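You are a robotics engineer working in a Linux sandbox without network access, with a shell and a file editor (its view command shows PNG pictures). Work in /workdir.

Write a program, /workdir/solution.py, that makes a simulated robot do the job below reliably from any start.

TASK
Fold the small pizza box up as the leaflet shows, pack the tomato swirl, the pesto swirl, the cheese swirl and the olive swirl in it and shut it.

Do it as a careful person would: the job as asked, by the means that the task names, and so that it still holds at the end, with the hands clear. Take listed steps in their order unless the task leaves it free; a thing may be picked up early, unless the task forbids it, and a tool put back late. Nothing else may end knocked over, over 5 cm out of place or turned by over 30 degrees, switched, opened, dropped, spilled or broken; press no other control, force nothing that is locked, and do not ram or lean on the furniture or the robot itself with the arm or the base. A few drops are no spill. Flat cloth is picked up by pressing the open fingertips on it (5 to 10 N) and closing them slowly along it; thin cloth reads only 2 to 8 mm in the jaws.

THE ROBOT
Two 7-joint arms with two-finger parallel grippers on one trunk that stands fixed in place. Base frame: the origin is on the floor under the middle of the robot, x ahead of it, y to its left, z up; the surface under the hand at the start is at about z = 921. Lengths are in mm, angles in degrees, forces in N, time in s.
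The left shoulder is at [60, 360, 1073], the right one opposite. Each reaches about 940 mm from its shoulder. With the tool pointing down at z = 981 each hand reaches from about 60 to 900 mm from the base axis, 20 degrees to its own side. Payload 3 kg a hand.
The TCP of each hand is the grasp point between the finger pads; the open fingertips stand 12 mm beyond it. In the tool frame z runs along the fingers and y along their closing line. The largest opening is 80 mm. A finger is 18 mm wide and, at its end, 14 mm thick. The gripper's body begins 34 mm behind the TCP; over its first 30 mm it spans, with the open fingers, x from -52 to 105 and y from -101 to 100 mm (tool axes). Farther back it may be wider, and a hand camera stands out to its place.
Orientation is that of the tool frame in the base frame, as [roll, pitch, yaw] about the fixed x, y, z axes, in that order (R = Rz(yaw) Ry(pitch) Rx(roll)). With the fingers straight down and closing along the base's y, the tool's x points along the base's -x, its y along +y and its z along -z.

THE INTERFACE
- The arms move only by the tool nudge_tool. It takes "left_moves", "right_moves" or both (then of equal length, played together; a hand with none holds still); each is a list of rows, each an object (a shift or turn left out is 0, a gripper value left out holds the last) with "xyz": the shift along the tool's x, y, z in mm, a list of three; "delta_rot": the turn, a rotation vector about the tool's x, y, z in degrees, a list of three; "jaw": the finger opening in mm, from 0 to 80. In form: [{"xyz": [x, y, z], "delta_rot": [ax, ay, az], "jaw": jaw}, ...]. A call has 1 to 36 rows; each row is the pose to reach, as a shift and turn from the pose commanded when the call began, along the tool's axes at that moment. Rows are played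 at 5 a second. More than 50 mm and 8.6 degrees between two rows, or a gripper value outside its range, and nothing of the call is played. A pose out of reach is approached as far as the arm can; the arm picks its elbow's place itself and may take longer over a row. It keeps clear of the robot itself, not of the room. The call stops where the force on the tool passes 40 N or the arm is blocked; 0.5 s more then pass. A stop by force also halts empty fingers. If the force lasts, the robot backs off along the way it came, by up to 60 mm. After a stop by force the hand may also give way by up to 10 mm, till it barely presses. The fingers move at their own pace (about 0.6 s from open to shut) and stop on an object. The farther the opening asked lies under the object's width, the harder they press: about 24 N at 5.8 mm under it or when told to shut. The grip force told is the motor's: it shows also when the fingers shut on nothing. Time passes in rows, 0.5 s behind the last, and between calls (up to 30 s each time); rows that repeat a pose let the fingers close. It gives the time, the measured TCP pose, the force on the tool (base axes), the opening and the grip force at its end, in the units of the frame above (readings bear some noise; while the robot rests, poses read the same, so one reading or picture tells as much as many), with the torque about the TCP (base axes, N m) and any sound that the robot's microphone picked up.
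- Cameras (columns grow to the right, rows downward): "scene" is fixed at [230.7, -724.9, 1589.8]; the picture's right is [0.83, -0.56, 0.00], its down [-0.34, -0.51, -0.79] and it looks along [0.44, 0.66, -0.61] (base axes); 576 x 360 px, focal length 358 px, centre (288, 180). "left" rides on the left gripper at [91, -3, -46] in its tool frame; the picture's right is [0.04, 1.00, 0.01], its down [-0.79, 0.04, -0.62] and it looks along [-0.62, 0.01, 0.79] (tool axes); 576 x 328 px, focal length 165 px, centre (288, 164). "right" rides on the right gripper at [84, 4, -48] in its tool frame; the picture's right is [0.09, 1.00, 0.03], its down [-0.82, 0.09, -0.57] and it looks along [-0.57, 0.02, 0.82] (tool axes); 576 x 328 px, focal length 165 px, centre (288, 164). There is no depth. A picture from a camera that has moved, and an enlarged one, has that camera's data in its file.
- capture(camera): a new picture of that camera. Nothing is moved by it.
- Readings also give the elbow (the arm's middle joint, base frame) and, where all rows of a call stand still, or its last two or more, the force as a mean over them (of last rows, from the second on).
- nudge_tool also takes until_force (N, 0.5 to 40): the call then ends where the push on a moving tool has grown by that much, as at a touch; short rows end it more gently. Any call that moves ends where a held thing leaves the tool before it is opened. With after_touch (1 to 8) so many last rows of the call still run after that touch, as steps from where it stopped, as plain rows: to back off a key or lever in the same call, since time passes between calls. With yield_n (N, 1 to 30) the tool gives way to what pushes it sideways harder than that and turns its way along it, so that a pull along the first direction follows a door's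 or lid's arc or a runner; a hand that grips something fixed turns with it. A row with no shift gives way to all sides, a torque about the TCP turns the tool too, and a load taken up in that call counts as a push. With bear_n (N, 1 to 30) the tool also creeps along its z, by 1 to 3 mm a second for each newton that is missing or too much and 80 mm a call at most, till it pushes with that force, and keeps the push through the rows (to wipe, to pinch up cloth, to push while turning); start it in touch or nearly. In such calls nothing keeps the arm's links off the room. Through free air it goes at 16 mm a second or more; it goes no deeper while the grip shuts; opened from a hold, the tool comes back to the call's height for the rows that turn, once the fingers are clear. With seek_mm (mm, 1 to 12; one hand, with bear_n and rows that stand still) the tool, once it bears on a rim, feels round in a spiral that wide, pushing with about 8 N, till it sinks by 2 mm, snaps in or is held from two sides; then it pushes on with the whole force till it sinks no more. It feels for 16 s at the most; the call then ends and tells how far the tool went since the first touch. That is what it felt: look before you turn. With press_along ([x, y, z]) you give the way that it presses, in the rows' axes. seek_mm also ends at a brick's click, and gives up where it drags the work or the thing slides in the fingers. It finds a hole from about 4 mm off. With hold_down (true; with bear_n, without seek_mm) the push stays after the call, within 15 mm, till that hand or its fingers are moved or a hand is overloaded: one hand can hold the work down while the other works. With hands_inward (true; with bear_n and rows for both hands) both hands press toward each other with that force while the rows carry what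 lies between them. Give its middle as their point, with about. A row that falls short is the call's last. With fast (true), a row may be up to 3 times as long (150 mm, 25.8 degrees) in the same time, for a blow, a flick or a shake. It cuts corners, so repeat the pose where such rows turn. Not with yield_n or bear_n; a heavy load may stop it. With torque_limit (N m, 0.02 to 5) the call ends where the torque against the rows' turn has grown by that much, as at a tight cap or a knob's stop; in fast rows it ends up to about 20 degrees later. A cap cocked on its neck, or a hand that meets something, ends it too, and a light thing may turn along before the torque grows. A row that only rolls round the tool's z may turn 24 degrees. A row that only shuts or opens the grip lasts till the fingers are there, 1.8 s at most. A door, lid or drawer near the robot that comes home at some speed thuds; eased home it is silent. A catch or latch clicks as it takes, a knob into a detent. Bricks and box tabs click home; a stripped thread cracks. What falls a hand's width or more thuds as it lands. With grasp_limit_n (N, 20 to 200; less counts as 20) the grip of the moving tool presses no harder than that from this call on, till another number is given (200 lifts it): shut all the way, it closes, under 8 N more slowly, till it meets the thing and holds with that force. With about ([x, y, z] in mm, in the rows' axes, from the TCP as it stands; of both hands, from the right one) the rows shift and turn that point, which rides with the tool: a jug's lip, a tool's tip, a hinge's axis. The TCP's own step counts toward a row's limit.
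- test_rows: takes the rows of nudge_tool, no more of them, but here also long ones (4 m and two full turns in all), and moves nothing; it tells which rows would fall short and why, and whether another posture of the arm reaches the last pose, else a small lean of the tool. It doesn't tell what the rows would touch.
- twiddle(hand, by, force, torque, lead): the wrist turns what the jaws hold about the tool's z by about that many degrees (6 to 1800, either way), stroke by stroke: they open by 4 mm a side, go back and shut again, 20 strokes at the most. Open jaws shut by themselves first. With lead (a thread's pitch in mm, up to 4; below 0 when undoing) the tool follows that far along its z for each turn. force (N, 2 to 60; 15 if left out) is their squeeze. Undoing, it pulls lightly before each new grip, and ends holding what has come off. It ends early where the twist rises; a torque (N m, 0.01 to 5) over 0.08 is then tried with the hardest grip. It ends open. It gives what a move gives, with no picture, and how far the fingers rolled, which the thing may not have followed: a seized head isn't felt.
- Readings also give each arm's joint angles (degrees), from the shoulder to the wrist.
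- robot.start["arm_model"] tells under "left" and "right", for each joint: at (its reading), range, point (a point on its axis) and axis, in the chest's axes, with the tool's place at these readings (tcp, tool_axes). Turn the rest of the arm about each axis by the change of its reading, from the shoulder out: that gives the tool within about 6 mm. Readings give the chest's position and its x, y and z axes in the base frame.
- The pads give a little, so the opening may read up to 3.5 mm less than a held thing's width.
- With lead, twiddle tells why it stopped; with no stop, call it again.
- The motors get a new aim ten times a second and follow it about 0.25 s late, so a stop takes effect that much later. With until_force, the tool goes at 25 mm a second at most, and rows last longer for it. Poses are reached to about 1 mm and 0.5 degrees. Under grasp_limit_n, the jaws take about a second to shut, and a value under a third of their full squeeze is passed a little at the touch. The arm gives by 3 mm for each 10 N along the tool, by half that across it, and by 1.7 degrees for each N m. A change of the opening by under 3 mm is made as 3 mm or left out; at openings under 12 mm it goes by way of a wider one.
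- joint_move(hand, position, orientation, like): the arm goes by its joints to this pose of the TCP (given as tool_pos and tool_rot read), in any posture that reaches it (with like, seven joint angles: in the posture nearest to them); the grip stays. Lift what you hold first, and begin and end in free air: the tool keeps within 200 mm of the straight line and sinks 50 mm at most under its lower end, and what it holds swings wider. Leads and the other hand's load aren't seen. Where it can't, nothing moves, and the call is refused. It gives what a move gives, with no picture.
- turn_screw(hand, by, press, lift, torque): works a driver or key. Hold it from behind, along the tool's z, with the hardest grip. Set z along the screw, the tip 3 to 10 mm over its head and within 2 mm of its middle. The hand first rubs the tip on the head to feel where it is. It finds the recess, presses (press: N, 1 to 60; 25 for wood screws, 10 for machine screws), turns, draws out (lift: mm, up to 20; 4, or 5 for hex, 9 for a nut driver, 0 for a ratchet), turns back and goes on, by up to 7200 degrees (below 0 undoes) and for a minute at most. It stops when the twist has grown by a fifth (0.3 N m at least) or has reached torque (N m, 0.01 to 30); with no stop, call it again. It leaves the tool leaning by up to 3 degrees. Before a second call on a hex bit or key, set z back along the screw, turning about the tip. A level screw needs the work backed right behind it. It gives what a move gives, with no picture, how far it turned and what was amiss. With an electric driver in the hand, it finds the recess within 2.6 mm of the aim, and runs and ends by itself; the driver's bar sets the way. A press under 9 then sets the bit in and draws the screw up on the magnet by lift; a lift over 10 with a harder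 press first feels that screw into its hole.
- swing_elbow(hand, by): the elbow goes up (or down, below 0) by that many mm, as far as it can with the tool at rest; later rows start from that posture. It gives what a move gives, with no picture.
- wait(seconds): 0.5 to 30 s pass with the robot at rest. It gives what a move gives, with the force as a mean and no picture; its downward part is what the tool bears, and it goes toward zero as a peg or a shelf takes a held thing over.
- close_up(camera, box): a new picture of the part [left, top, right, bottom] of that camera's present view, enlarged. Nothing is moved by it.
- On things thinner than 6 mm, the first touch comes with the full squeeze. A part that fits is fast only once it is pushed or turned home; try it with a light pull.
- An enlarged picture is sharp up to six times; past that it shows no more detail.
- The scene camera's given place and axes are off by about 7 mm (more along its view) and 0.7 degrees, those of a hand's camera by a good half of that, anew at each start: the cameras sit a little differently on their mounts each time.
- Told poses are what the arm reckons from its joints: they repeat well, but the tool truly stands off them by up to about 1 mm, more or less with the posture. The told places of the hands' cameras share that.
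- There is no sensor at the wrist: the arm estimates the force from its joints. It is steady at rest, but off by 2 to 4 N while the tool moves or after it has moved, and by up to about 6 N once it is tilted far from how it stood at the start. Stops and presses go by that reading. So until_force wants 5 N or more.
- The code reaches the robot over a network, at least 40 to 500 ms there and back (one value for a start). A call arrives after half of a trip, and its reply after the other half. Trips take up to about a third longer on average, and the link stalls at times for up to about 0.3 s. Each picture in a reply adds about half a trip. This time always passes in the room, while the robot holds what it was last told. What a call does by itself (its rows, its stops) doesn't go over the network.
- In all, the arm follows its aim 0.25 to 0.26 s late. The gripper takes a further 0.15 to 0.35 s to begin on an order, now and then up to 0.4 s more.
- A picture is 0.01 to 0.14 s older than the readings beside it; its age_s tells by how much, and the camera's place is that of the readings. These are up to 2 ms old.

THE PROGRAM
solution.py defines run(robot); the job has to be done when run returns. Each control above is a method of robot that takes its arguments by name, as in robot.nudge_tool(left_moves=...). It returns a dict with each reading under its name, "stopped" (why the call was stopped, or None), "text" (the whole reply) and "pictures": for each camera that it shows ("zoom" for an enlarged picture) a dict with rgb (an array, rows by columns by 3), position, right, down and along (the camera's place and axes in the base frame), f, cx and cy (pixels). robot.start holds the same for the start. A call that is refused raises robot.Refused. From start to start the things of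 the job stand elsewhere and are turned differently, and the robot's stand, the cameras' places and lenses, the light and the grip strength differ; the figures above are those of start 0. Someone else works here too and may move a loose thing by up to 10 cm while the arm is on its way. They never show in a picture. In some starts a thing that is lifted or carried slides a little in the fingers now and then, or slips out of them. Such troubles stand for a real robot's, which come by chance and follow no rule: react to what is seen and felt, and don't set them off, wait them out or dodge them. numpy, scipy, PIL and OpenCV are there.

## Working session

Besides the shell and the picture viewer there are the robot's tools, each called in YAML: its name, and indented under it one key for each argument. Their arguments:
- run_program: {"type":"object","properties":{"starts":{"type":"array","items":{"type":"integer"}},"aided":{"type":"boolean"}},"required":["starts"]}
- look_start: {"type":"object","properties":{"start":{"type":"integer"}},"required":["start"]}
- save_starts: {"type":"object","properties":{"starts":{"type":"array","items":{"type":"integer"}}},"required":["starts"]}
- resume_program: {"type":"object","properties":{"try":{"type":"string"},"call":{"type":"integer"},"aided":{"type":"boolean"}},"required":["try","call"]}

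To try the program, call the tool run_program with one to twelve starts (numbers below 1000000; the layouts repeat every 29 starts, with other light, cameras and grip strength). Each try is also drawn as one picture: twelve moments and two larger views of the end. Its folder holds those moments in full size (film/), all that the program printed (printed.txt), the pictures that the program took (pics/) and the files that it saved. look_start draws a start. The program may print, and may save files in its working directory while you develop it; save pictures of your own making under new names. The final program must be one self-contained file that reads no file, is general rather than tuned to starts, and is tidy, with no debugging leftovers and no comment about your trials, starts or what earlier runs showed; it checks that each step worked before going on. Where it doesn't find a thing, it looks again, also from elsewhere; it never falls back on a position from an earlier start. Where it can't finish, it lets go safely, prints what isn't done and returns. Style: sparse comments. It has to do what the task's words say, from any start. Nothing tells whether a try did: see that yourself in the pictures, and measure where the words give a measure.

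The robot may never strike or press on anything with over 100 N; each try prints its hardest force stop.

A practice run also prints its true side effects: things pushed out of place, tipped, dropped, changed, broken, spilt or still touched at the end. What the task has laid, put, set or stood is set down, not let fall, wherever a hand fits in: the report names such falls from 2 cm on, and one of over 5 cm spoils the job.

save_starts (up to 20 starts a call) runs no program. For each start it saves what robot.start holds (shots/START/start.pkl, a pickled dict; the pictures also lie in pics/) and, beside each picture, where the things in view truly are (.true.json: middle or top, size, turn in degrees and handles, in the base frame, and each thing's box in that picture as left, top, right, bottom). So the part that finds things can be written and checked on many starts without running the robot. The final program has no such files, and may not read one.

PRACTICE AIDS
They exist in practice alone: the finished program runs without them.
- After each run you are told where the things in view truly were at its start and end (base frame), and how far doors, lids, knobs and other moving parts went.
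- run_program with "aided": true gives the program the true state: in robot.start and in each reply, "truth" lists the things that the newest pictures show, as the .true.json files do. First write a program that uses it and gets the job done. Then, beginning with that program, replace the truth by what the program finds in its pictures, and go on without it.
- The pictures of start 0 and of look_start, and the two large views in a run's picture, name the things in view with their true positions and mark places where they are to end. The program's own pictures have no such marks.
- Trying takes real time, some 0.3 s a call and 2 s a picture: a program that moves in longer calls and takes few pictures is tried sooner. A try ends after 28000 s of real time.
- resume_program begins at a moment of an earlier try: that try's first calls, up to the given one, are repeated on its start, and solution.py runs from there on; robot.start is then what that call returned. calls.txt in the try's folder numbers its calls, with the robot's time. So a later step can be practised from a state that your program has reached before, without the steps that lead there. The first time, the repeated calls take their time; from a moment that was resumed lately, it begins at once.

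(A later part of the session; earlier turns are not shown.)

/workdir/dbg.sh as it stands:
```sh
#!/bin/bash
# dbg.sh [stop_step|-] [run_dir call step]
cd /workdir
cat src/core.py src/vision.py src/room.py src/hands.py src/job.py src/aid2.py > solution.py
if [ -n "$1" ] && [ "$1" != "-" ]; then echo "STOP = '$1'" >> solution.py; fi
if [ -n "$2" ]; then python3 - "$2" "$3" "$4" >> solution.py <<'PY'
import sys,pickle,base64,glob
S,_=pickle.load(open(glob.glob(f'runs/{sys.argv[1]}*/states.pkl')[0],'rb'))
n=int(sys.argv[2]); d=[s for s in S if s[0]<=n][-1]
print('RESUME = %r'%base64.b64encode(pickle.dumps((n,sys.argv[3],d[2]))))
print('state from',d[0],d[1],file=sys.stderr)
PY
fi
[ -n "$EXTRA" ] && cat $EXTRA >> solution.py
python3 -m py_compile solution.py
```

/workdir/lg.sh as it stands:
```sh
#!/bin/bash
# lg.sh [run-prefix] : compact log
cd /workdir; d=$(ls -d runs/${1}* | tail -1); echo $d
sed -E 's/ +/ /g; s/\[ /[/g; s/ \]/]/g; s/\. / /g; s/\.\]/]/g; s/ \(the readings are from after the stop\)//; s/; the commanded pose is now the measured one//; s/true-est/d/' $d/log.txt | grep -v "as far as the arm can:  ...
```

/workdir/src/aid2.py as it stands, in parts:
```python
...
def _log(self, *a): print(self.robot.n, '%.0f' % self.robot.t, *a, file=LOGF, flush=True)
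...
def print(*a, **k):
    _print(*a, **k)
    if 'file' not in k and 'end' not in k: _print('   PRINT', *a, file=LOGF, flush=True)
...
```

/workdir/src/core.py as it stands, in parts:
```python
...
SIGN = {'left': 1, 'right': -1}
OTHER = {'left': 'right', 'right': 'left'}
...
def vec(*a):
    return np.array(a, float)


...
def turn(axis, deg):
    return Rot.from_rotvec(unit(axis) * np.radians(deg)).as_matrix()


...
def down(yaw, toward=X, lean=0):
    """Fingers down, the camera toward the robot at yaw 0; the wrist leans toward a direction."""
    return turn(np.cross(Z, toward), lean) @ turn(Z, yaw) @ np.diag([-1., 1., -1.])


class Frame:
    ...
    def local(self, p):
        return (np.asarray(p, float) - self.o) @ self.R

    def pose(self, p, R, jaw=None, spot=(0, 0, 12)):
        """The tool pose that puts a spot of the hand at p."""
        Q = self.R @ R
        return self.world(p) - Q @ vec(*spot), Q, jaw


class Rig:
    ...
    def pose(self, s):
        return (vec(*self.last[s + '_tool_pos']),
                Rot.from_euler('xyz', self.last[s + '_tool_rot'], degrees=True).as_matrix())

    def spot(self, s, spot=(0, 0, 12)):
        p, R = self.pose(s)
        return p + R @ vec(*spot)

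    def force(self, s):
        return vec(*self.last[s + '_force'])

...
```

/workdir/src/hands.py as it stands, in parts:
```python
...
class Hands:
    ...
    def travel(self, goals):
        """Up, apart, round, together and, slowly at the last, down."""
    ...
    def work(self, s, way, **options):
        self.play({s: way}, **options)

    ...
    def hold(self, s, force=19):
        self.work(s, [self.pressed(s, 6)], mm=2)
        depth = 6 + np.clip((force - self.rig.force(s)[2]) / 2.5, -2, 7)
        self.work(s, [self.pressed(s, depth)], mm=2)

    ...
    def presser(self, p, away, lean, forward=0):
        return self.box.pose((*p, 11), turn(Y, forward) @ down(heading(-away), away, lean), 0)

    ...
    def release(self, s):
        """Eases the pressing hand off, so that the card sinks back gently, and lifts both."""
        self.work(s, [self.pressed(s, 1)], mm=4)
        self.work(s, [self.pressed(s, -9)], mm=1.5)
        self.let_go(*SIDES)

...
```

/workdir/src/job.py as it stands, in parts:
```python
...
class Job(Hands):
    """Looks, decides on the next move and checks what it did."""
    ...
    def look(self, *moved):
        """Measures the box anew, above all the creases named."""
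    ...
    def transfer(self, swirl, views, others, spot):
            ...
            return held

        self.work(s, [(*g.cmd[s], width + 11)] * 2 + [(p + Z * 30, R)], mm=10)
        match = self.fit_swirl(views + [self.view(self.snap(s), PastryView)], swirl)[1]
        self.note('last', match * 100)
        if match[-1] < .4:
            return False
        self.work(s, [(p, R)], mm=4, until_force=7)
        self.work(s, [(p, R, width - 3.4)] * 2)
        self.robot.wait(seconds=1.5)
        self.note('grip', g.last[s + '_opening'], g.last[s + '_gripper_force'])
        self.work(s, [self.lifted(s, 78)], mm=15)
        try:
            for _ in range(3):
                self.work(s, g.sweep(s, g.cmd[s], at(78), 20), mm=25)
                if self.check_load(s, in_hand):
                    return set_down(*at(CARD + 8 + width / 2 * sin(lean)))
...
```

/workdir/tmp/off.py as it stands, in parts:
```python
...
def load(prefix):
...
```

resume_program:
  try: "102_start3056"
  call: 407
  aided: true

```text
start 3056: the program ran to its end; ended at 1173 s after 184 calls; force stops 0; side effects: bm plunger on the floor; picture: runs/106_start3056/film.png
truly, at the start (base frame, mm): small pizza box middle [706.0, -202.0, 921.0], turned 121.0 degrees; tomato swirl middle [776.0, 222.0, 943.0], turned -111.0 degrees; small pizza box inside top [704.0, -203.0, 922.0], turned 121.0 degrees; pesto swirl middle [858.0, 227.0, 943.0], turned 54.0 degrees; cheese swirl middle [846.0, 320.0, 943.0], turned -61.0 degrees; olive swirl middle [720.0, 280.0, 943.0], turned 130.0 degrees; small pizza box right back ear middle [548.0, -166.0, 921.0], turned to 0.0 degrees (shut 90.0, open 0.0); small pizza box back wall middle [606.0, -262.0, 921.0], turned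 to -0.0 degrees (shut 90.0, open 0.0); small pizza box right lid wing middle [454.0, -235.0, 921.0], turned to 0.0 degrees (shut 90.0, open 0.0); small pizza box right side middle [648.0, -106.0, 921.0], turned to 0.0 degrees (shut 90.0, open 0.0); small pizza box lid middle [510.0, -320.0, 921.0], turned to 0.0 degrees (shut 90.0, open 0.0); small serving board middle [798.0, 269.0, 926.0], turned -75.0 degrees; small pizza box left back ear middle [664.0, -358.0, 921.0], turned to 0.0 degrees (shut 90.0, open 0.0); small pizza box right front ear middle [749.0, -45.0, 921.0], turned to -0.0 degrees (shut 90.0, open 0.0); small pizza box left lid wing middle [560.0, -409.0, 921.0], turned to 0.0 degrees (shut 90.0, open 0.0); small pizza box lid flap middle [418.0, -376.0, 921.0], turned to 0.0 degrees (shut 90.0, open 0.0)
truly, at the end (base frame, mm): small pizza box middle [660.0, -31.0, 921.0], turned 57.0 degrees; tomato swirl middle [670.0, -75.0, 934.0], turned -87.0 degrees; small pizza box inside top [659.0, -30.0, 922.0], turned 57.0 degrees; pesto swirl middle [867.0, 225.0, 943.0], turned 56.0 degrees; cheese swirl middle [846.0, 320.0, 943.0], turned -61.0 degrees; olive swirl middle [616.0, -40.0, 934.0], turned 149.0 degrees; small serving board middle [798.0, 269.0, 926.0], turned -75.0 degrees; box leaflet middle [1036.0, 237.0, 1052.0], turned -89.0 degrees; small pizza box right side middle [707.0, 42.0, 947.0], turned to 89.1 degrees (shut 90.0, open 0.0); small pizza box right back ear middle [621.0, 65.0, 947.0], turned to 97.5 degrees (shut 90.0, open 0.0); small pizza box wall top middle [734.0, -79.0, 972.0], turned to 87.4 degrees (shut 90.0, open 0.0); small pizza box inner wall middle [731.0, -77.0, 947.0], turned to 91.8 degrees (shut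 90.0, open 0.0); small pizza box front wall middle [737.0, -81.0, 947.0], turned to 89.4 degrees (shut 90.0, open 0.0); pop-up socket tower middle [768.0, -529.0, 984.0], slid to 160.0 (shut 0.0, open -6.0); small pizza box left side middle [613.0, -103.0, 947.0], turned to 89.2 degrees (shut 90.0, open 0.0); small pizza box right lid wing middle [509.0, 163.0, 946.0], turned to 94.9 degrees (shut 90.0, open 0.0)
truly, parts that move: small pizza box right back ear turns from 90 (shut) to 0 (open) degrees: 0 at the start, 0 to 97.5 on the way, 97.5 at the end; small pizza box back wall turns from 90 (shut) to 0 (open) degrees: -0 at the start, -0 to -0 on the way, -0 at the end; small pizza box right lid wing turns from 90 (shut) to 0 (open) degrees: 0 at the start, 0 to 94.9 on the way, 94.9 at the end; small pizza box right side turns from 90 (shut) to 0 (open) degrees: 0 at the start, 0 to 89.1 on the way, 89.1 at the end; small pizza box lid turns from 90 (shut) to 0 (open) degrees: 0 at the start, 0 to 0 on the way, 0 at the end; small pizza box left back ear turns from 90 (shut) to 0 (open) degrees: 0 at the start, 0 to 0 on the way, 0 at the end; small pizza box right front ear turns from 90 (shut) to 0 (open) degrees: -0 at the start, -0 to -0 on the way, -0 at the end; small pizza box left lid wing turns from 90 (shut) to 0 (open) degrees: 0 at the start, 0 to 0 on the way, 0 at the end
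52.5  1.5s 52.0/0.1>52.0  1.3s 52.0/0.1>52.0  1.4s 52.0/0.0>52.0  1.3s 52.0/0.0>52.0  1.4s 52.0/0.1>52.0  | F 0.01 max 0.1  (943.0, 0)
52  1.4s 52.0/0.1>52.0  1.3s 52.0/0.1>52.0  1.4s 52.0/0.1>52.0  1.3s 52.0/0.1>52.0  1.4s 52.0/0.1>52.0  | F 0.03 max 0.1  (943.0, 0)
51.5  1.4s 52.0/0.1>52.0  1.3s 52.0/0.1>52.0  1.4s 52.0/0.0>52.0  1.3s 52.0/0.0>52.0  1.4s 52.0/0.1>52.0  | F 0.08 max 0.1  (943.0, 0)
51  1.1s 51.0/0.0>51.0  1.3s 51.0/0.3>51.0  1.4s 51.0/0.0>51.0  1.1s 51.0/0.1>51.0  1.4s 51.0/0.0>51.0  | F 0.17 max 0.5  (943.0, 0)
50.5  1.4s 50.2/0.9>50.2  1.3s 50.5/1.2>50.5  1.4s 50.5/0.7>50.5  1.3s 50.5/0.2>50.5  1.4s 50.8/0.2>50.8  | F 0.54 max 0.8  (943.0, 0)
50  1.4s 50.0/0.3>50.0  1.3s 50.0/0.8>50.0  1.4s 50.2/0.7>50.2  1.8s 49.8/0.1>50.0  1.4s 50.0/0.7>50.0  | F 0.74 max 1.3  (943.0, 0)
49.5  1.4s 49.2/0.9!>49.2  1.5s 49.2/0.6!>49.2  1.4s 49.5/0.1!>49.5  1.4s 49.5/0.0>49.5  1.4s 41.8/8.2!>49.5  | F 0.58 max 0.9  (943.0, 0)
```

```bash
cd /workdir
python3 - <<'E'
import glob,re,pickle,numpy as np
for d in sorted(glob.glob('runs/099*')+glob.glob('runs/102*')+glob.glob('runs/093*')):
    try: L=open(d+'/log.txt').read()
    except: continue
    S,sh=pickle.load(open(d+'/states.pkl','rb')); T={}
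    for s in sh: T.update(s[3])
    W=[float(m.split()[3]) for m in re.findall(r'hover \[(.*?)\]',L)]
    G=re.findall(r'(left the tool.*\n)?\d+ \d+\s+grip (\S+) (\S+).*\n.* load \[.*?\] \[(.*?)\] (\S+)',L)
    tw=[x['size'][0] for k,x in T.items() if 'swirl' in k]
    if W: print(d[5:],tw[:1],np.round(np.array(W)-np.mean(tw),1),*['%.1f%s/%s/%.0f'%(np.mean(tw)-float(g[1]),'!'*bool(g[0]),g[4],float(g[3])) for g in G])
E
```

```text
093_start2933 [49.0] [0.7 0.7 0.7 1.6] 3.4!/1.0/95 3.2!/1.2/98 3.4!/1.4/95 1.6/0.4/98
093_start2940 [52.0] [1.  1.3 0.6 2.4] 4.1/1.0/90 1.8/0.6/82 2.9!/0.8/100 1.0/0.6/91
093_start2945 [54.0] [0.8 1.4 0.9 0.5 0.8] 2.7!/0.7/95 1.8/0.6/77 2.4/0.6/98 2.7!/1.0/86
093_start2946 [51.0] [0.9 0.7 1.6 1.6] 3.5!/1.1/93 2.7!/1.0/87 1.9!/0.7/90
093_start2947 [55.0] [0.7 0.8 0.8 0.6] 2.6/0.4/90
099_start3019 [50.0] [0.4 0.5 0.5 0.6] 4.2!/1.3/96 2.9!/1.1/61 2.8!/1.1/98 2.8!/1.0/100
099_start3021 [53.0] [0.7 1.1 0.4 1.9 1.2] 2.6!/1.2/96 2.2!/0.5/46 1.9!/0.8/94 1.9!/0.5/86
099_start3022 [56.0] [0.3 1.  0.8 0.6] 3.2!/0.7/92 2.6/1.0/75 2.8!/1.2/96
099_start3023 [55.0] [-0.4  0.1 -0.2  1.   0.5] 3.8!/1.1/100 3.8!/1.2/88 3.8!/1.0/98 2.7!/0.8/92
099_start3025 [51.0] [1.1 1.6 1.3 0.9] 2.0!/0.6/72 1.8/0.4/100 2.7!/0.6/94
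099_start3028 [55.0] [0.1 0.3 0.9 0.4] 3.0/1.0/91 2.8/0.6/70 2.8!/0.6/98
099_start3030 [50.0] [0.4 0.2 0.3 0.2] 3.2!/1.2/98 4.0!/1.4/64 4.4!/1.5/96 4.2!/1.2/90
099_start3034 [55.0] [0.1 1.  1.  0.6 1.1] 3.9!/1.2/98 2.3/0.0/3 2.0!/0.6/94 2.6!/0.9/100 2.3/0.6/94
099_start3035 [52.0] [1.  0.6 1.1 1.2] 3.2!/0.7/96 3.5!/0.7/65 3.2!/1.4/96 1.3/0.5/98
099_start3036 [53.0] [0.4 0.5 0.3 0.8 0.5] 3.7!/1.5/68 2.7!/0.6/94 2.7!/0.6/90
099_start3040 [53.0] [0.9 1.1 0.6 0.9] 3.5!/1.4/86 2.4!/1.1/68 2.6!/1.0/98 2.6!/0.7/94
099_start3042 [53.0] [-0.2 -0.1  0.4  0.8] 3.6!/0.4/94 4.4!/1.0/64 3.2!/1.2/100 4.2!/1.3/82
102_start3046 [50.0] [0.1 0.6 0.7 0.9] 4.6!/1.4/97 3.9!/1.5/75 2.6!/0.6/100 2.6!/0.9/84
102_start3047 [49.0] [0.  0.3 0.4 0.5] 3.2!/0.8/98 2.8/1.1/63 2.4/0.9/98 2.6/0.2/98
102_start3049 [49.0] [0.7 0.5 0.6 1.3] 2.8!/0.8/100 2.8!/0.3/65 1.7/0.3/94
102_start3053 [56.0] [0.2 1.1 1.1 0.8 0.8] 3.5!/0.7/84 2.0!/0.2/34 3.8/1.2/73 2.7!/0.5/96 2.7!/0.4/90
102_start3055 [53.0] [1.  0.9 0.7 1.1 1.2] 3.9!/1.1/92 3.1!/0.8/83 3.9/1.4/90 3.5!/1.4/83
102_start3056 [52.0] [1.2 0.7 1.4 1.4 1.4] 2.0!/0.1/98 3.0!/0.7/58 2.0!/0.1/0 2.0/0.5/100 1.8/0.5/90
102_start3058 [53.0] [0.3 0.7 1.  1.  1.3 1.4] 2.6/0.8/89 3.0!/0.3/32 3.7/1.2/36 1.9!/0.6/100 1.9/0.4/88
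102_start3060 [53.0] [0.4 0.3 0.7 0.4 0.4] 3.2!/0.7/98 2.6/1.0/78 2.6!/0.7/98 3.2!/0.9/92
102_start3061 [54.0] [0.4 1.  1.3 0.9] 3.8!/1.2/94 2.0/0.4/100 2.0!/0.8/91 2.4!/1.2/78
102_start3062 [51.0] [1.  1.5 1.4 0.9] 3.1!/0.6/90 2.0!/0.7/74 1.6/0.7/98 3.0!/1.4/92
102_start3067 [48.0] [0.9 0.4 1.5 0.6 0.8 1. ] 2.0!/0.1/4 2.0!/0.9/98 2.9!/1.6/61 2.9!/0.9/100 4.0/1.5/94
```

```bash
cd /workdir && sed -i 's/width - 3.4)/width - 4)/' src/job.py && ./lg.sh 102_start3047 190 | sed -n '1p;/==== fold_sides/,/==== fold_ears/p' | grep -vE "elbow|bite"; ./lg.sh 102_start3055 190 | sed -n '1p;/height/p;/==== fold_sides/,/==== fold_ears/p' | grep -vE "elbow"
```

```text
runs/102_start3047
65 148 ==== fold_sides
65 148 >> tilt right 0 86 51 0
73 170 top | l [-0.1 98 74.2] F [-0 9 1] j51.6 | r [16 -96.6 5.4] F [-3 -3 20] j0.0 | d [-0 -5.1 -0.2] 0.2 tilt 18 front 2 back 5 ls 6 rs 18
80 183 SEEN 0.84 [477.3 -56.5 920.2] -33.5 d [-0.5 -0.9 -0.2] -0.1
80 183 >> tilt left 0 86 51 4 left side
88 207 top | l [-14.3 99.7 5.7] F [-1 3 17] j0.0 | d [1.3 31.5 0.8] 0.2 tilt 49 back 18 ls 49 lw 5 rs 12
95 220 SEEN 0.83 [478.1 -55.3 920.2] -33.2 d [-0.3 -0.8 -0.2] -0.2 *ls 20/20 *rs 6/7
95 220 >> tilt right 0 86 51 20 right side
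103 244 top | r [15.5 -96.6 5.6] F [-4 -1 20] j0.0 | d [0.7 -27.9 0.8] -0.4 tilt 47 front 2 back 18 ls 36 rs 47
110 257 SEEN 0.82 [479.4 -56.4 920.2] -34.2 d [-0.7 -0.7 -0.2] -0.1 *ls 26/26 *rs 19/19
110 257 >> fold_over left 42 26 142 left side
115 ! stopped in row 14 (right hand): the force on the tool passed its limit at 40 N
 PRINT A move failed: a hand was stopped
116 269 failed | l [-14.3 107.3 40.1] F [-1 2 -1] j0.0 | r [15.6 -40.4 6.2] F [-1 -1 6] j0.0 | d [-1.1 -9.3 -0.2] 0.0 tilt 2 back 3 ls 60 rs 19
120 275 SEEN 0.84 [465 -72.6 920.2] -35.3 d [0.5 -1.1 -0.2] -0.1 *ls 36/37
120 275 >> fold_over left 42 36 142 left side
126 295 over 142.0 | l [-15.2 64 28.3] F [-1 8 6] j0.0 | r [15.7 -38.8 4.2] F [-2 -2 17] j0.0
131 301 SEEN 0.84 [465.5 -73 920.2] -35.5 d [0.1 -0.7 -0.2] 0.0 *ls 72/81
131 301 >> fold_over right 42 20 142 right side
137 320 over 142.0 | l [-14.3 40.7 4.1] F [-5 3 18] j0.0 | r [15.2 -63.6 28.5] F [1 -5 8] j0.0
142 326 SEEN 0.87 [465.5 -73.1 920.2] -35.3 d [1 -0.2 -0.2] -0.1 ls 72/81 *rs 85/81
142 326 ==== fold_ears
runs/102_start3055
15 26 height [926.5]
45 89 height [926.3 926.8]
67 131 ==== fold_sides
67 131 >> tilt right 0 86 51 0
72 144 bite | l [-0.5 110.6 15.2] F [-1 8 -0] j51.1 | r [15.6 -97.5 5.3] F [-5 -4 19] j0.0
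75 151 top | l [-0.8 94.2 74.1] F [1 1 -1] j49.9 | r [15.8 -97.5 5.3] F [-5 -4 19] j0.0 | d [0.9 -0.5 -0.6] 0.2
82 161 SEEN 0.88 [469.4 -44.2 926.6] -31.4 d [-0.2 -0.8 -0.6] 0.1
82 161 >> tilt left 0 86 51 4 left side
87 175 bite | l [-14 100.4 5] F [-3 5 17] j0.0 | r [0.2 -108.4 18.3] F [-0 -10 -2] j51.1
90 184 top | l [-13.9 100.2 5] F [-2 4 16] j0.0 | d [1 2.7 -0.6] 0.2 rs 2
97 195 SEEN 0.89 [469.1 -43.9 926.6] -31.5 d [0.3 -0.7 -0.6] 0.1 *ls -1/-0 *rs 1/2
97 195 >> tilt right 0 86 51 0
102 208 bite | l [0 110.5 15.3] F [-2 8 0] j51.1 | r [14.8 -97.1 5.3] F [-2 -4 19] j0.0
105 214 top | l [0.1 94.5 73.8] F [0 1 -1] j49.9 | r [14.9 -97.1 5.3] F [-3 -3 19] j0.0 | d [0.3 -0.7 -0.6] 0.1
112 225 SEEN 0.89 [469.3 -44.4 926.6] -31.6 d [0 -0.7 -0.6] 0.1
112 225 >> tilt left 0 86 51 4 left side
117 239 bite | l [-13.9 100.8 4.9] F [-2 6 17] j0.0 | r [0.3 -108.3 19] F [1 -9 -2] j50.7
120 247 top | l [-13.7 100.4 4.9] F [-3 4 17] j0.0 | d [0.5 2.4 -0.6] 0.2 rs 2
127 258 SEEN 0.88 [469.4 -43.5 926.6] -31.6 d [-0.1 -0.6 -0.6] 0.2 *ls -1/-0 *rs 1/2
127 258 >> tilt right 0 86 51 0
132 271 bite | l [-0 110.6 15.5] F [0 7 -2] j50.3 | r [15.3 -97.4 5.3] F [-5 -6 20] j0.0
135 278 top | l [-0.6 94.6 73.9] F [1 1 -0] j49.5 | r [15.4 -97.3 5.3] F [-5 -4 20] j0.0 | d [-0.1 -0.6 -0.6] 0.2
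142 289 SEEN 0.88 [469.6 -43.4 926.6] -31.5 d [-0.2 -0.8 -0.6] 0.1
142 289 >> tilt left 0 86 51 4 left side
147 303 bite | l [-13.9 100.7 5] F [-2 7 16] j0.0 | r [0.1 -108.5 18] F [-1 -10 0] j51.5
150 311 top | l [-13.6 101.4 5.2] F [-1 8 17] j0.0 | d [1.3 28.1 0.4] 0.5 tilt 44 front 2 back 15 ls 44 lw 5 rs 29
157 322 SEEN 0.87 [470.1 -42.8 926.6] -31.4 d [-0.3 -1.3 -0.6] 0.1 *ls 11/12 *rs 11/12
157 322 >> fold_over left 42 11 142 left side
163 340 over 142.0 | l [-14.9 64.6 27.9] F [-2 5 4] j0.0 | r [15.7 -40.2 4.3] F [-2 -5 17] j0.0
168 345 SEEN 0.88 [469.8 -43.2 926.6] -31.4 d [-0 -0.8 -0.6] 0.3 *ls 72/80
168 345 >> fold_over right 42 12 142 right side
174 362 over 142.0 | l [-13.3 41 4] F [-4 3 18] j0.0 | r [14.7 -64.4 27.6] F [-3 -9 6] j0.0
179 368 SEEN 0.87 [470.4 -42.6 926.6] -31.1 d [0.7 -0 -0.6] 0.4 ls 73/80 *rs 85/80
179 368 ==== fold_ears
```

```bash
cd /workdir && ./lg.sh 102_start3049 200 | sed -n '1p;/height/p;/==== fold_front/,/==== pack/p' | grep -vE "elbow" | sed -E 's/front 8[0-9] top 8[0-9] inner 9[0-9] //; s/ ls 9.*(lw [-0-9]+).*(rw [-0-9]+)/ \1 \2/'
```

```text
runs/102_start3049
15 30 height [921.6]
52 119 height [921.4 921.8]
187 477 ==== fold_front
187 477 >> lift_front right front
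193 492 bite | l [-60.4 86.6 34] F [-10 3 4] j2.9 | r [171.5 -15.5 10.9] F [9 -3 1] j51.0
196 501 lifted | l [-59.3 86.3 33.6] F [-3 2 2] j2.9 | r [69.1 -13.4 102.1] F [1 -0 3] j49.9 | d [-0 -1.9 -0.6] -0.3 front 84 top 7 inner 6 back 2 ls 89 lfe 89 lbe 96 rs 79 rfe 88 rbe 96
202 511 SEEN 0.75 [502.6 -66.9 921.6] -33.4 d [2 0.2 -0.6] 0.2 *front 46/45
202 511 >> roll_front right front
208 536 down | l [-82.1 -0 46.1] F [-1 1 12] j59.0 | r [78.5 -13.1 16.2] F [-2 -1 4] j31.9 | d [0.5 -0 -0.6] 0.4 front 90 top 71 inner 80 back 3 ls 92 lfe 90 lbe 101 rs 92 rfe 90 rbe 100
210 538 shut | l [-82.1 0 45.6] F [1 0 9] j58.5 | r [85.5 -14.1 15.5] F [-6 -1 1] j9.2 | d [-2.7 0 -0.6] 0.1 front 90 top 69 inner 111 tab 84.96 3.73
216 554 seat 2.0 | r [88.6 -13.4 9.8] F [-2 -8 27] j15.4 | d [2.6 0.4 -0.6] -0.4 front 89 top 72 inner 101 tab 78.33 3.94
218 ! None heard: click, click
220 569 seat 0.0 | r [88.3 -13.1 8.6] F [-3 -7 24] j15.2 | d [-0.2 0.7 -0.6] -0.2 tab 83.64 2.06
226 579 SEEN 0.79 [501.2 -66.1 921.6] -33.6 d [1.5 0.6 -0.6] 0.2 *front 88/90 *top 81/84 *inner 88/95 *ls 89/89 *lfe 88/90 *rs 92/89 *rfe 88/90
226 579 ==== fold_lid
226 579 >> carry left
236 603 SEEN 0.93 [641 -160.9 921.6] -50.7 d [1.1 0.1 -0.6] 0.0
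236 603 >> tilt right -244 82 42 0
241 618 bite | l [-244.5 98.4 14.8] F [1 9 1] j51.5 | r [-228.3 -92.6 5.6] F [-0 -8 21] j0.0
244 625 top | l [-245 86.9 69.4] F [-2 9 2] j51.5 | r [-228.2 -92.9 6.1] F [-0 -8 21] j0.0 | d [0.7 -5.2 -0.6] -0.2 tilt 19 back 2 ls 89 lbe 96 lw 4 rs 89 rbe 96 rw 17
251 637 SEEN 0.94 [641 -161 921.6] -50.5 d [0.5 0.4 -0.6] 0.2
251 637 >> tilt left -244 82 42 4 left wing
256 653 bite | l [-257.8 96.2 5.1] F [-1 5 18] j0.0 | r [-243.9 -94.8 17.2] F [3 -8 2] j50.6
259 662 top | l [-257.6 96.4 5.6] F [-0 6 19] j0.0 | d [1 35.5 -0.6] -0.1 tilt 50 back 2 ls 89 lbe 96 lw 49 rs 89 rbe 96 rw 9
267 676 SEEN 0.92 [643 -160.7 921.6] -50.3 d [0.2 0.4 -0.6] 0.1 lbe 100/96 *lw 16/20 *rw 3/6
267 676 >> tilt right -244 82 42 16 right wing
272 692 bite | l [-244.7 91.1 23.7] F [2 4 1] j50.4 | r [-228.6 -93 5.6] F [0 -6 20] j0.0
275 701 top | r [-228.5 -92.8 6.7] F [3 -9 25] j0.0 | d [0.4 -29.3 -0.6] -1.3 tilt 47 inner 95 back 2 ls 89 lbe 96 lw 34 rs 89 rbe 96 rw 44
282 713 SEEN 0.90 [644.1 -156.2 921.6] -49.2 d [0.5 0.3 -0.6] -0.1 lbe 101/96 *lw 25/26 *rw 15/16
282 713 >> tilt_tray left flap
290 735 top | l [-324 -0.4 4.8] F [-3 -1 18] j0.0 | d [-103.5 -0.1 167.4] -0.2 tilt 49 front 90 top 84 inner 95 flap 48 lw 26 rs 89 rbe 95 rw 16
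298 751 SEEN 0.85 [644.1 -157.2 921.6] -49.2 d [0.5 0.4 -0.6] 0.0 *flap 11/20 lbe 101/96
298 751 >> tilt_tray left flap
307 775 top | l [-325.6 -0.6 4.5] F [-5 -2 21] j0.0 | d [-104.3 -1 166.4] -0.5 tilt 49 front 90 top 84 inner 95 flap 48 lw 26 rs 89 rbe 95 rw 16
316 793 SEEN 0.87 [643.5 -157.7 921.6] -49.2 d [0.7 0.6 -0.6] -0.0 *flap 10/21 lbe 101/96 lw 22/26
316 793 >> tilt_tray left flap
324 814 top | l [-325.5 -0.4 4.6] F [-4 -0 19] j0.0 | d [-105.6 0.5 167.4] -0.2 tilt 50 front 90 top 84 inner 95 back 2 flap 48 lw 26 rs 89 rbe 95 rw 16
333 832 SEEN 0.87 [643.5 -158.7 921.6] -49.6 d [1.1 0.9 -0.6] -0.0 *flap 9/21 lbe 101/96 lw 22/26
333 832 >> tilt_tray left flap
341 854 top | l [-325.5 -0.4 4.7] F [-5 -1 21] j0.0 | d [-105 -0.5 166.4] -0.2 tilt 50 front 90 top 84 inner 95 back 2 flap 48 lw 26 rs 89 rbe 95 rw 16
350 872 SEEN 0.88 [642.7 -159.7 921.6] -49.3 d [0.6 0.8 -0.6] 0.0 *flap 12/21 lbe 101/96 lw 22/26
350 872 >> fold_over left 34 12 122 flap
357 895 over 122.2 | l [-307.3 -1.4 28.7] F [-4 2 3] j0.0 | r [-189.3 0.7 4.9] F [-0 -3 17] j0.0
364 907 SEEN 0.89 [643.7 -160.6 921.6] -49.4 d [0.2 0.7 -0.6] 0.1 *flap 68/69 lbe 101/96
364 907 >> fold_over left 34 24 165 left wing
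371 928 over 165.3 | l [-278.1 58.5 12.8] F [-0 2 5] j0.0 | r [-208.4 -34.4 5.1] F [2 -8 21] j0.0
377 936 SEEN 0.92 [644.2 -160.4 921.6] -49.4 d [0.4 0.5 -0.6] 0.1 lbe 101/96 *lw 95/94
377 936 >> fold_over right 34 14 167 right wing
383 956 over 166.6 | l [-277.3 37.3 4.8] F [0 2 16] j0.0 | r [-210 -57.3 11.7] F [1 -3 6] j0.0
388 963 SEEN 0.95 [653.8 -154.6 921.6] -47.4 d [0.6 0.6 -0.6] -0.0 lbe 102/96 *rw 95/95
388 963 ==== pack
```

```bash
cd /workdir && python3 - <<'E'
import glob,re,numpy as np,collections
E=collections.defaultdict(list)
for d in sorted(glob.glob('runs/09[789]*')+glob.glob('runs/102*')):
    try: L=open(d+'/log.txt').read()
    except: continue
    L=re.sub(r' +',' ',L)
    out=[]
    for blk in L.split('>> ')[1:]:
        w=blk.split()
        if w[0]=='tilt':
            top=re.search(r' top \|.*',blk); t=re.search(r'tilt (\d+)',top[0]) if top else None
            out.append(('W' if w[2]!='0' else '')+w[1][0]+('s' if w[5]=='0' else 'F')+(t[1] if t else '-'))
        m=re.search(r'SEEN.*',blk)
        if m:
            for c,a,b in re.findall(r'\*(\w+) (-?\d+)/(-?\d+)',m[0]): E[(w[0],c)].append((int(a),int(b)))
    z=re.findall(r'SEEN.*true-est \[ ?\S+ \S+ (\S+?) ?\]',L)
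    if out: print(d[5:],z[-1:],*out)
for k,v in E.items():
    v=np.array(v); print(k,len(v),'est',v[:,0].min(),v[:,0].max(),'true',v[:,1].min(),v[:,1].max(),'err',*np.percentile(v[:,0]-v[:,1],(0,50,100)))
E
```

```text
099_start3019 ['0.'] rs18 lF49 rF48 Wrs19 WlF50 WrF48
099_start3021 ['-0.1'] rs18 lF49 rF49 Wrs19 WlF50 WrF48
099_start3022 ['-0.'] rs18 lF49 rF48 Wrs19 WlF50 WrF48
099_start3023 ['-1.'] rs18 lF49 rF47 Wrs18 WlF50 WrF47
099_start3025 ['-0.2'] rs18 lF49 rF48 Wrs18 WlF50 WrF48
099_start3028 ['0.7'] rs18 lF49 rF47 Wrs19 WlF50 WrF47
099_start3030 ['-0.2'] rs- lF- rs- lF50 rF46 Wrs18 WlF50 WrF47 WrF50
099_start3034 ['-0.4'] rs18 lF49 rF47 Wrs19 WlF50 WrF48
099_start3035 ['-0.5'] rs18 lF49 rF47 Wrs18 WlF50 WrF47 WrF50
099_start3036 ['-0.1'] rs18 lF49 rF47 Wrs18 WlF50 WrF47
099_start3040 ['-0.5'] rs18 lF49 rF48 Wrs19 WlF50 WrF48
099_start3042 ['-0.6'] rs18 lF49 rF48 Wrs19 WlF50 WrF48
102_start3046 ['-0.'] rs18 lF49 rF47 Wrs18 WlF50 WrF48
102_start3047 ['-0.2'] rs18 lF49 rF47 Wrs19 WlF50 WrF48
102_start3049 ['-0.6'] rs18 lF49 rF48 Wrs19 WlF50 WrF47
102_start3053 ['-0.5'] rs18 lF49 rF49 Wrs19 WlF50 WrF48
102_start3055 ['-0.6'] rs- lF- rs- lF- rs- lF44 Wrs18 WlF50 WrF48
102_start3056 ['-1.'] rs18 lF49 rF48 Wrs19 WlF50 WrF48
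102_start3058 ['-0.1'] rs18 lF49 rF47 Wrs19 WlF50 WrF47
102_start3060 ['-0.4'] rs18 lF49 rF47 Wrs19 WlF50 WrF48
102_start3061 ['-0.2'] rs18 lF49 rF48 Wrs19 WlF50 WrF47
102_start3062 ['-0.7'] rs- lF44 Wrs18 WlF50 WrF47
102_start3067 ['-0.6'] rs18 lF49 rF48 Wrs19 WlF50 WrF48
('tilt', 'ls') 47 est -2 27 true 0 26 err -2.0 -1.0 1.0
('tilt', 'rs') 47 est -1 21 true 2 19 err -3.0 -1.0 2.0
('fold_over', 'ls') 25 est 35 80 true 36 81 err -9.0 -3.0 0.0
('fold_over', 'rs') 23 est 78 87 true 80 81 err -2.0 3.0 6.0
('push_ear', 'lfe') 23 est 80 91 true 80 89 err 0.0 1.0 3.0
('push_ear', 'rfe') 24 est 77 89 true 80 89 err -3.0 -1.0 1.0
('push_ear', 'lbe') 23 est 96 104 true 96 101 err -2.0 2.0 7.0
('push_ear', 'rbe') 25 est 41 104 true 46 100 err -5.0 1.0 5.0
('lift_front', 'front') 23 est 45 47 true 44 46 err 0.0 1.0 3.0
('roll_front', 'front') 23 est 88 90 true 89 90 err -2.0 0.0 1.0
('roll_front', 'top') 23 est 28 84 true 84 91 err -61.0 -13.0 -3.0
('roll_front', 'inner') 23 est 88 97 true 88 95 err -7.0 -1.0 9.0
('roll_front', 'ls') 23 est 85 93 true 89 92 err -4.0 -1.0 1.0
('roll_front', 'lfe') 23 est 88 88 true 90 90 err -2.0 -2.0 -2.0
('roll_front', 'rs') 23 est 89 95 true 89 92 err -1.0 2.0 5.0
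('roll_front', 'rfe') 23 est 88 88 true 90 90 err -2.0 -2.0 -2.0
('tilt', 'lw') 48 est 16 27 true 20 27 err -4.0 -1.5 1.0
('tilt', 'rw') 48 est 2 16 true 6 16 err -5.0 -2.0 1.0
('tilt_tray', 'flap') 26 est 9 18 true 20 22 err -12.0 -6.0 -3.0
('fold_over', 'flap') 24 est 67 73 true 68 73 err -1.0 0.0 2.0
('fold_over', 'lw') 24 est 92 100 true 93 101 err -3.0 0.0 1.0
('fold_over', 'rw') 24 est 87 98 true 85 96 err 0.0 2.0 3.0
('lift_lid', 'back') 24 est 6 39 true 8 38 err -2.0 0.0 1.0
('close_lid', 'back') 26 est 50 89 true 52 88 err -3.0 -1.0 1.0
('close_lid', 'lid') 27 est 55 92 true 52 92 err -7.0 -1.0 5.0
('close_lid', 'flap') 27 est 47 88 true 49 88 err -2.0 0.0 3.0
```

```bash
cd /workdir && cat > tmp/x11.py <<'E'

def run(robot):
    self = Job(robot); g = self.rig
    def tl():
        self.robot.capture(camera='scene'); T = self.robot.fresh
        return '%s' % T['small pizza box'].get('tilt')
    for t in ('right', 'left'):
        s, k, u, hinge, length = OTHER[t], -SIGN[t], 0, 86.5, 51
        edge = vec(2 * hinge + length, 0, 0)
        def at(bite, z, a=0, leans=(4.2, 3, -3)):
            r, _, z = turn(Y, -a) @ (edge + (-bite, 0, z))
            return self.box.pose((u, k * (r - hinge), z), down(0, Y * k, np.interp(z, [1, 15, 150], leans)), 50, (0, 25 * k, 12))
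        self.travel({s: at(-13, 9), t: self.presser((u + 15 * k, -k * (hinge + 10.5)), -Y * k, 14, 11 * k)})
        self.hold(t, 21)
        for bite, z, L in ((5, -.7, (4.2, 3, -3)), (5, -2.2, (4.2, 3, -3)), (7, -.7, (4.2, 3, -3)), (5, -.7, (2, 1, -3)), (5, -.7, (7, 5, -3)), (5, .5, (4.2, 3, -3))):
            self.work(s, [at(-9, 9, 0, L), at(-7, 4, 0, L)], mm=3); F0 = g.force(s)
            self.work(s, [at(-5, z, 0, L)] * 3, mm=3); out = [self.box.local(g.spot(s, (0, 25 * k, 12)))[1:], (g.force(s) - F0)[2].round(1)]
            self.work(s, [at(bite, z, 0, L)] * 2, mm=3); out += [self.box.local(g.spot(s, (0, 25 * k, 12)))[1:], ((g.force(s) - F0) @ self.box.R)[1:]]
            self.work(s, [at(bite, z, 4, L)], mm=3); out.append(tl())
            way = [at(bite, z, a, L) for a in (4, 5)]
            self.work(s, way[::-1] + [at(bite, 0, 1, L), at(-12, 0, 1, L)])
            _log(self, s, bite, z, L, *out)
        self.release(t)
        self.look()
E
EXTRA=tmp/x11.py ./dbg.sh - 102_start3055 67 fold_sides
```

```text
state from 67 tilt
```

resume_program:
  try: "102_start3055"
  call: 67
  aided: true

```text
start 3055: the program ran to its end; ended at 258 s after 92 calls; force stops 0; side effects: none; picture: runs/107_start3055/film.png
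truly, at the start (base frame, mm): small pizza box middle [602.0, -62.0, 928.0], turned 116.0 degrees; tomato swirl middle [655.0, 324.0, 951.0], turned -178.0 degrees; small pizza box inside top [600.0, -63.0, 929.0], turned 116.0 degrees; pesto swirl middle [544.0, 329.0, 951.0], turned 114.0 degrees; cheese swirl middle [662.0, 225.0, 951.0], turned 16.0 degrees; olive swirl middle [536.0, 246.0, 951.0], turned 18.0 degrees; small pizza box back wall middle [497.0, -114.0, 928.0], turned to -0.0 degrees (shut 90.0, open 0.0); small pizza box right side middle [552.0, 38.0, 928.0], turned to 0.0 degrees (shut 90.0, open 0.0); small pizza box right back ear middle [447.0, -14.0, 928.0], turned to 0.0 degrees (shut 90.0, open 0.0); small pizza box left side middle [651.0, -163.0, 928.0], turned to 0.0 degrees (shut 90.0, open 0.0); small pizza box left back ear middle [547.0, -215.0, 928.0], turned to 0.0 degrees (shut 90.0, open 0.0); small pizza box front wall middle [707.0, -11.0, 928.0], turned to -0.0 degrees (shut 90.0, open 0.0); small pizza box right front ear middle [657.0, 90.0, 928.0], turned to -0.0 degrees (shut 90.0, open 0.0); small pizza box wall top middle [733.0, 2.0, 928.0], turned to -0.0 degrees (shut 90.0, open 0.0); small pizza box lid middle [396.0, -164.0, 928.0], turned to 0.0 degrees (shut 90.0, open 0.0); small pizza box left front ear middle [757.0, -111.0, 928.0], turned to -0.0 degrees (shut 90.0, open 0.0)
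truly, at the end (base frame, mm): small pizza box middle [469.0, -44.0, 928.0], turned 59.0 degrees; tomato swirl middle [655.0, 324.0, 951.0], turned -178.0 degrees; small pizza box inside top [468.0, -43.0, 929.0], turned 59.0 degrees; pesto swirl middle [544.0, 329.0, 951.0], turned 114.0 degrees; cheese swirl middle [662.0, 225.0, 951.0], turned 16.0 degrees; olive swirl middle [536.0, 246.0, 951.0], turned 18.0 degrees; small pizza box left side middle [412.0, -140.0, 928.0], turned to 0.9 degrees (shut 90.0, open 0.0); small pizza box right side middle [527.0, 53.0, 928.0], turned to -0.0 degrees (shut 90.0, open 0.0); small pizza box left back ear middle [312.0, -80.0, 928.0], turned to 0.0 degrees (shut 90.0, open 0.0); small pizza box right back ear middle [426.0, 112.0, 928.0], turned to 0.1 degrees (shut 90.0, open 0.0); small pizza box back wall middle [369.0, 17.0, 928.0], turned to -0.0 degrees (shut 90.0, open 0.0); small pizza box left front ear middle [513.0, -200.0, 928.0], turned to 0.1 degrees (shut 90.0, open 0.0); small pizza box right front ear middle [628.0, -8.0, 928.0], turned to 0.0 degrees (shut 90.0, open 0.0); small pizza box front wall middle [570.0, -104.0, 928.0], turned to 0.5 degrees (shut 90.0, open 0.0); small pizza box wall top middle [595.0, -118.0, 928.0], turned to -0.0 degrees (shut 90.0, open 0.0); small pizza box left lid wing middle [217.0, -12.0, 928.0], turned to 0.3 degrees (shut 90.0, open 0.0)
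truly, parts that move: small pizza box back wall turns from 90 (shut) to 0 (open) degrees: -0 at the start, -0 to 1.3 on the way, -0 at the end; small pizza box right side turns from 90 (shut) to 0 (open) degrees: 0 at the start, 0 to 3.5 on the way, -0 at the end; small pizza box right back ear turns from 90 (shut) to 0 (open) degrees: 0 at the start, 0 to 0.1 on the way, 0.1 at the end; small pizza box left side turns from 90 (shut) to 0 (open) degrees: 0 at the start, 0 to 3.9 on the way, 0.9 at the end; small pizza box left back ear turns from 90 (shut) to 0 (open) degrees: 0 at the start, 0 to 0.1 on the way, 0 at the end; small pizza box front wall turns from 90 (shut) to 0 (open) degrees: -0 at the start, -0 to 0.7 on the way, 0.5 at the end; small pizza box right front ear turns from 90 (shut) to 0 (open) degrees: -0 at the start, -0 to -0 on the way, 0 at the end; small pizza box wall top turns from 90 (shut) to 0 (open) degrees: -0 at the start, -0 to -0 on the way, -0 at the end
```

```bash
cd /workdir && ./lg.sh 107
```

```text
runs/107_start3055
77 147 left 5 -0.7 (4.2, 3, -3) [143 0.7] 2.6 [136.4 1.1] [8.5 1.1] 3
83 155 left 5 -2.2 (4.2, 3, -3) [143 0.9] 5.1 [136.3 0.9] [6.6 3.8] 3
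89 163 left 7 -0.7 (4.2, 3, -3) [143.7 1] 1.6 [136.1 0.6] [11 0.8] 4
95 170 left 5 -0.7 (2, 1, -3) [144.2 1.2] 1.5 [136.5 1.5] [5.6 1] 3
101 178 left 5 -0.7 (7, 5, -3) [143.8 1.8] 2.4 [136.4 1.6] [5 4.1] 3
107 185 left 5 0.5 (4.2, 3, -3) [143.8 1.8] 0.3 [136.2 1.4] [5.7 -0.3] 4
113 195 SEEN 0.87 [469.2 -44.2 926.6] -31.0 d [-0.3 -0.9 -0.6] 0.1
123 211 right 5 -0.7 (4.2, 3, -3) [-143.6 1.2] 3.2 [-136.1 1] [-13.1 4.2] 3
129 219 right 5 -2.2 (4.2, 3, -3) [-143.1 1.1] 8.1 [-135.2 1.1] [-7.4 8.8] 3
135 226 right 7 -0.7 (4.2, 3, -3) [-143.6 1] 4.7 [-134.8 1.1] [-13.9 4.1] 3
141 234 right 5 -0.7 (2, 1, -3) [-143.2 0.9] 4.2 [-134.9 1.3] [-6.7 7.6] 3
147 241 right 5 -0.7 (7, 5, -3) [-143.7 1.7] 5.2 [-134.6 1.9] [-5.9 6.4] 3
153 248 right 5 0.5 (4.2, 3, -3) [-143 1.4] 0.9 [-134.7 1.2] [-4.6 1] 4
159 258 SEEN 0.86 [469.6 -43 926.6] -31.0 d [0.2 -0.8 -0.6] 0.1
```

```bash
cd /workdir && python3 - <<'E'
s=open('tmp/x11.py').read()
a=s.index("        for bite, z, L in"); b=s.index("        self.release(t)")
s=s[:a]+'''        for bite, z, L, groups in VAR[s]:
            self.work(s, [at(-9, 9), at(-7, 4), at(-5, z, 0, L), at(bite, z, 0, L), at(bite, z, 0, L), at(bite, z, 4, L)], mm=3)
            out = [(g.force(s) @ self.box.R)[1:], tl()]
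            for A in groups:
                self.work(s, [at(bite, z, a, L) for a in A]); out += ['|', A[-1], (g.force(s) @ self.box.R)[1:], tl()]
                if out[-1] == '0': break
            self.work(s, [at(bite, z, a, L) for a in range(A[-1], 3, -4)] + [at(bite, 0, 1, L), at(-12, 0, 1, L)])
            _log(self, s, bite, z, L, *out)
'''+s[b:]
s+='''
L0 = (4.2, 3, -3)
VAR = {'left': [(5, -.7, L0, [(4, 6, 9)]), (5, -.7, L0, [(4, 6, 9, 12)]), (5, -.7, L0, [(4, 6, 9, 12, 16, 20)]), (5, -.7, L0, [(6,), (9,), (12,), (16,), (20,)])], 'right': []}
'''
s=s.replace("for t in ('right', 'left')","for t in ('right',)")
open('tmp/x11.py','w').write(s)
E
EXTRA=tmp/x11.py ./dbg.sh - 102_start3055 67 fold_sides
```

```text
state from 67 tilt
```

resume_program:
  try: "102_start3055"
  call: 67
  aided: true

```text
start 3055: the program ran to its end; ended at 179 s after 38 calls; force stops 0; side effects: none; picture: runs/108_start3055/film.png
truly, at the start (base frame, mm): small pizza box middle [602.0, -62.0, 928.0], turned 116.0 degrees; tomato swirl middle [655.0, 324.0, 951.0], turned -178.0 degrees; small pizza box inside top [600.0, -63.0, 929.0], turned 116.0 degrees; pesto swirl middle [544.0, 329.0, 951.0], turned 114.0 degrees; cheese swirl middle [662.0, 225.0, 951.0], turned 16.0 degrees; olive swirl middle [536.0, 246.0, 951.0], turned 18.0 degrees; small pizza box back wall middle [497.0, -114.0, 928.0], turned to -0.0 degrees (shut 90.0, open 0.0); small pizza box right side middle [552.0, 38.0, 928.0], turned to 0.0 degrees (shut 90.0, open 0.0); small pizza box right back ear middle [447.0, -14.0, 928.0], turned to 0.0 degrees (shut 90.0, open 0.0); small pizza box left side middle [651.0, -163.0, 928.0], turned to 0.0 degrees (shut 90.0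, open 0.0); small pizza box left back ear middle [547.0, -215.0, 928.0], turned to 0.0 degrees (shut 90.0, open 0.0); small pizza box front wall middle [707.0, -11.0, 928.0], turned to -0.0 degrees (shut 90.0, open 0.0); small pizza box right front ear middle [657.0, 90.0, 928.0], turned to -0.0 degrees (shut 90.0, open 0.0); small pizza box wall top middle [733.0, 2.0, 928.0], turned to -0.0 degrees (shut 90.0, open 0.0); small pizza box lid middle [396.0, -164.0, 928.0], turned to 0.0 degrees (shut 90.0, open 0.0); small pizza box left front ear middle [757.0, -111.0, 928.0], turned to -0.0 degrees (shut 90.0, open 0.0)
truly, at the end (base frame, mm): small pizza box middle [468.0, -45.0, 928.0], turned 59.0 degrees; tomato swirl middle [655.0, 324.0, 951.0], turned -178.0 degrees; small pizza box inside top [467.0, -44.0, 929.0], turned 59.0 degrees; pesto swirl middle [544.0, 329.0, 951.0], turned 114.0 degrees; cheese swirl middle [662.0, 225.0, 951.0], turned 16.0 degrees; olive swirl middle [536.0, 246.0, 951.0], turned 18.0 degrees; small pizza box left side middle [410.0, -141.0, 929.0], turned to 3.2 degrees (shut 90.0, open 0.0); small pizza box right side middle [526.0, 51.0, 928.0], turned to 1.0 degrees (shut 90.0, open 0.0); small pizza box left back ear middle [311.0, -80.0, 929.0], turned to 0.1 degrees (shut 90.0, open 0.0); small pizza box right back ear middle [426.0, 111.0, 928.0], turned to 0.1 degrees (shut 90.0, open 0.0); small pizza box back wall middle [368.0, 16.0, 928.0], turned to 0.0 degrees (shut 90.0, open 0.0); small pizza box left front ear middle [511.0, -201.0, 929.0], turned to 0.1 degrees (shut 90.0, open 0.0); small pizza box right front ear middle [627.0, -9.0, 928.0], turned to 0.0 degrees (shut 90.0, open 0.0); small pizza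 box front wall middle [569.0, -105.0, 928.0], turned to 0.9 degrees (shut 90.0, open 0.0); small pizza box wall top middle [594.0, -120.0, 929.0], turned to -0.0 degrees (shut 90.0, open 0.0); small pizza box inner wall middle [618.0, -135.0, 929.0], turned to 0.0 degrees (shut 90.0, open 0.0)
truly, parts that move: small pizza box back wall turns from 90 (shut) to 0 (open) degrees: -0 at the start, -0 to 5.5 on the way, 0 at the end; small pizza box right side turns from 90 (shut) to 0 (open) degrees: 0 at the start, 0 to 5.2 on the way, 1 at the end; small pizza box right back ear turns from 90 (shut) to 0 (open) degrees: 0 at the start, 0 to 0.1 on the way, 0.1 at the end; small pizza box left side turns from 90 (shut) to 0 (open) degrees: 0 at the start, 0 to 18.8 on the way, 3.2 at the end; small pizza box left back ear turns from 90 (shut) to 0 (open) degrees: 0 at the start, 0 to 0.1 on the way, 0.1 at the end; small pizza box front wall turns from 90 (shut) to 0 (open) degrees: -0 at the start, -0 to 2.5 on the way, 0.9 at the end; small pizza box right front ear turns from 90 (shut) to 0 (open) degrees: -0 at the start, -0 to -0 on the way, 0 at the end; small pizza box wall top turns from 90 (shut) to 0 (open) degrees: -0 at the start, -0 to -0 on the way, -0 at the end
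```

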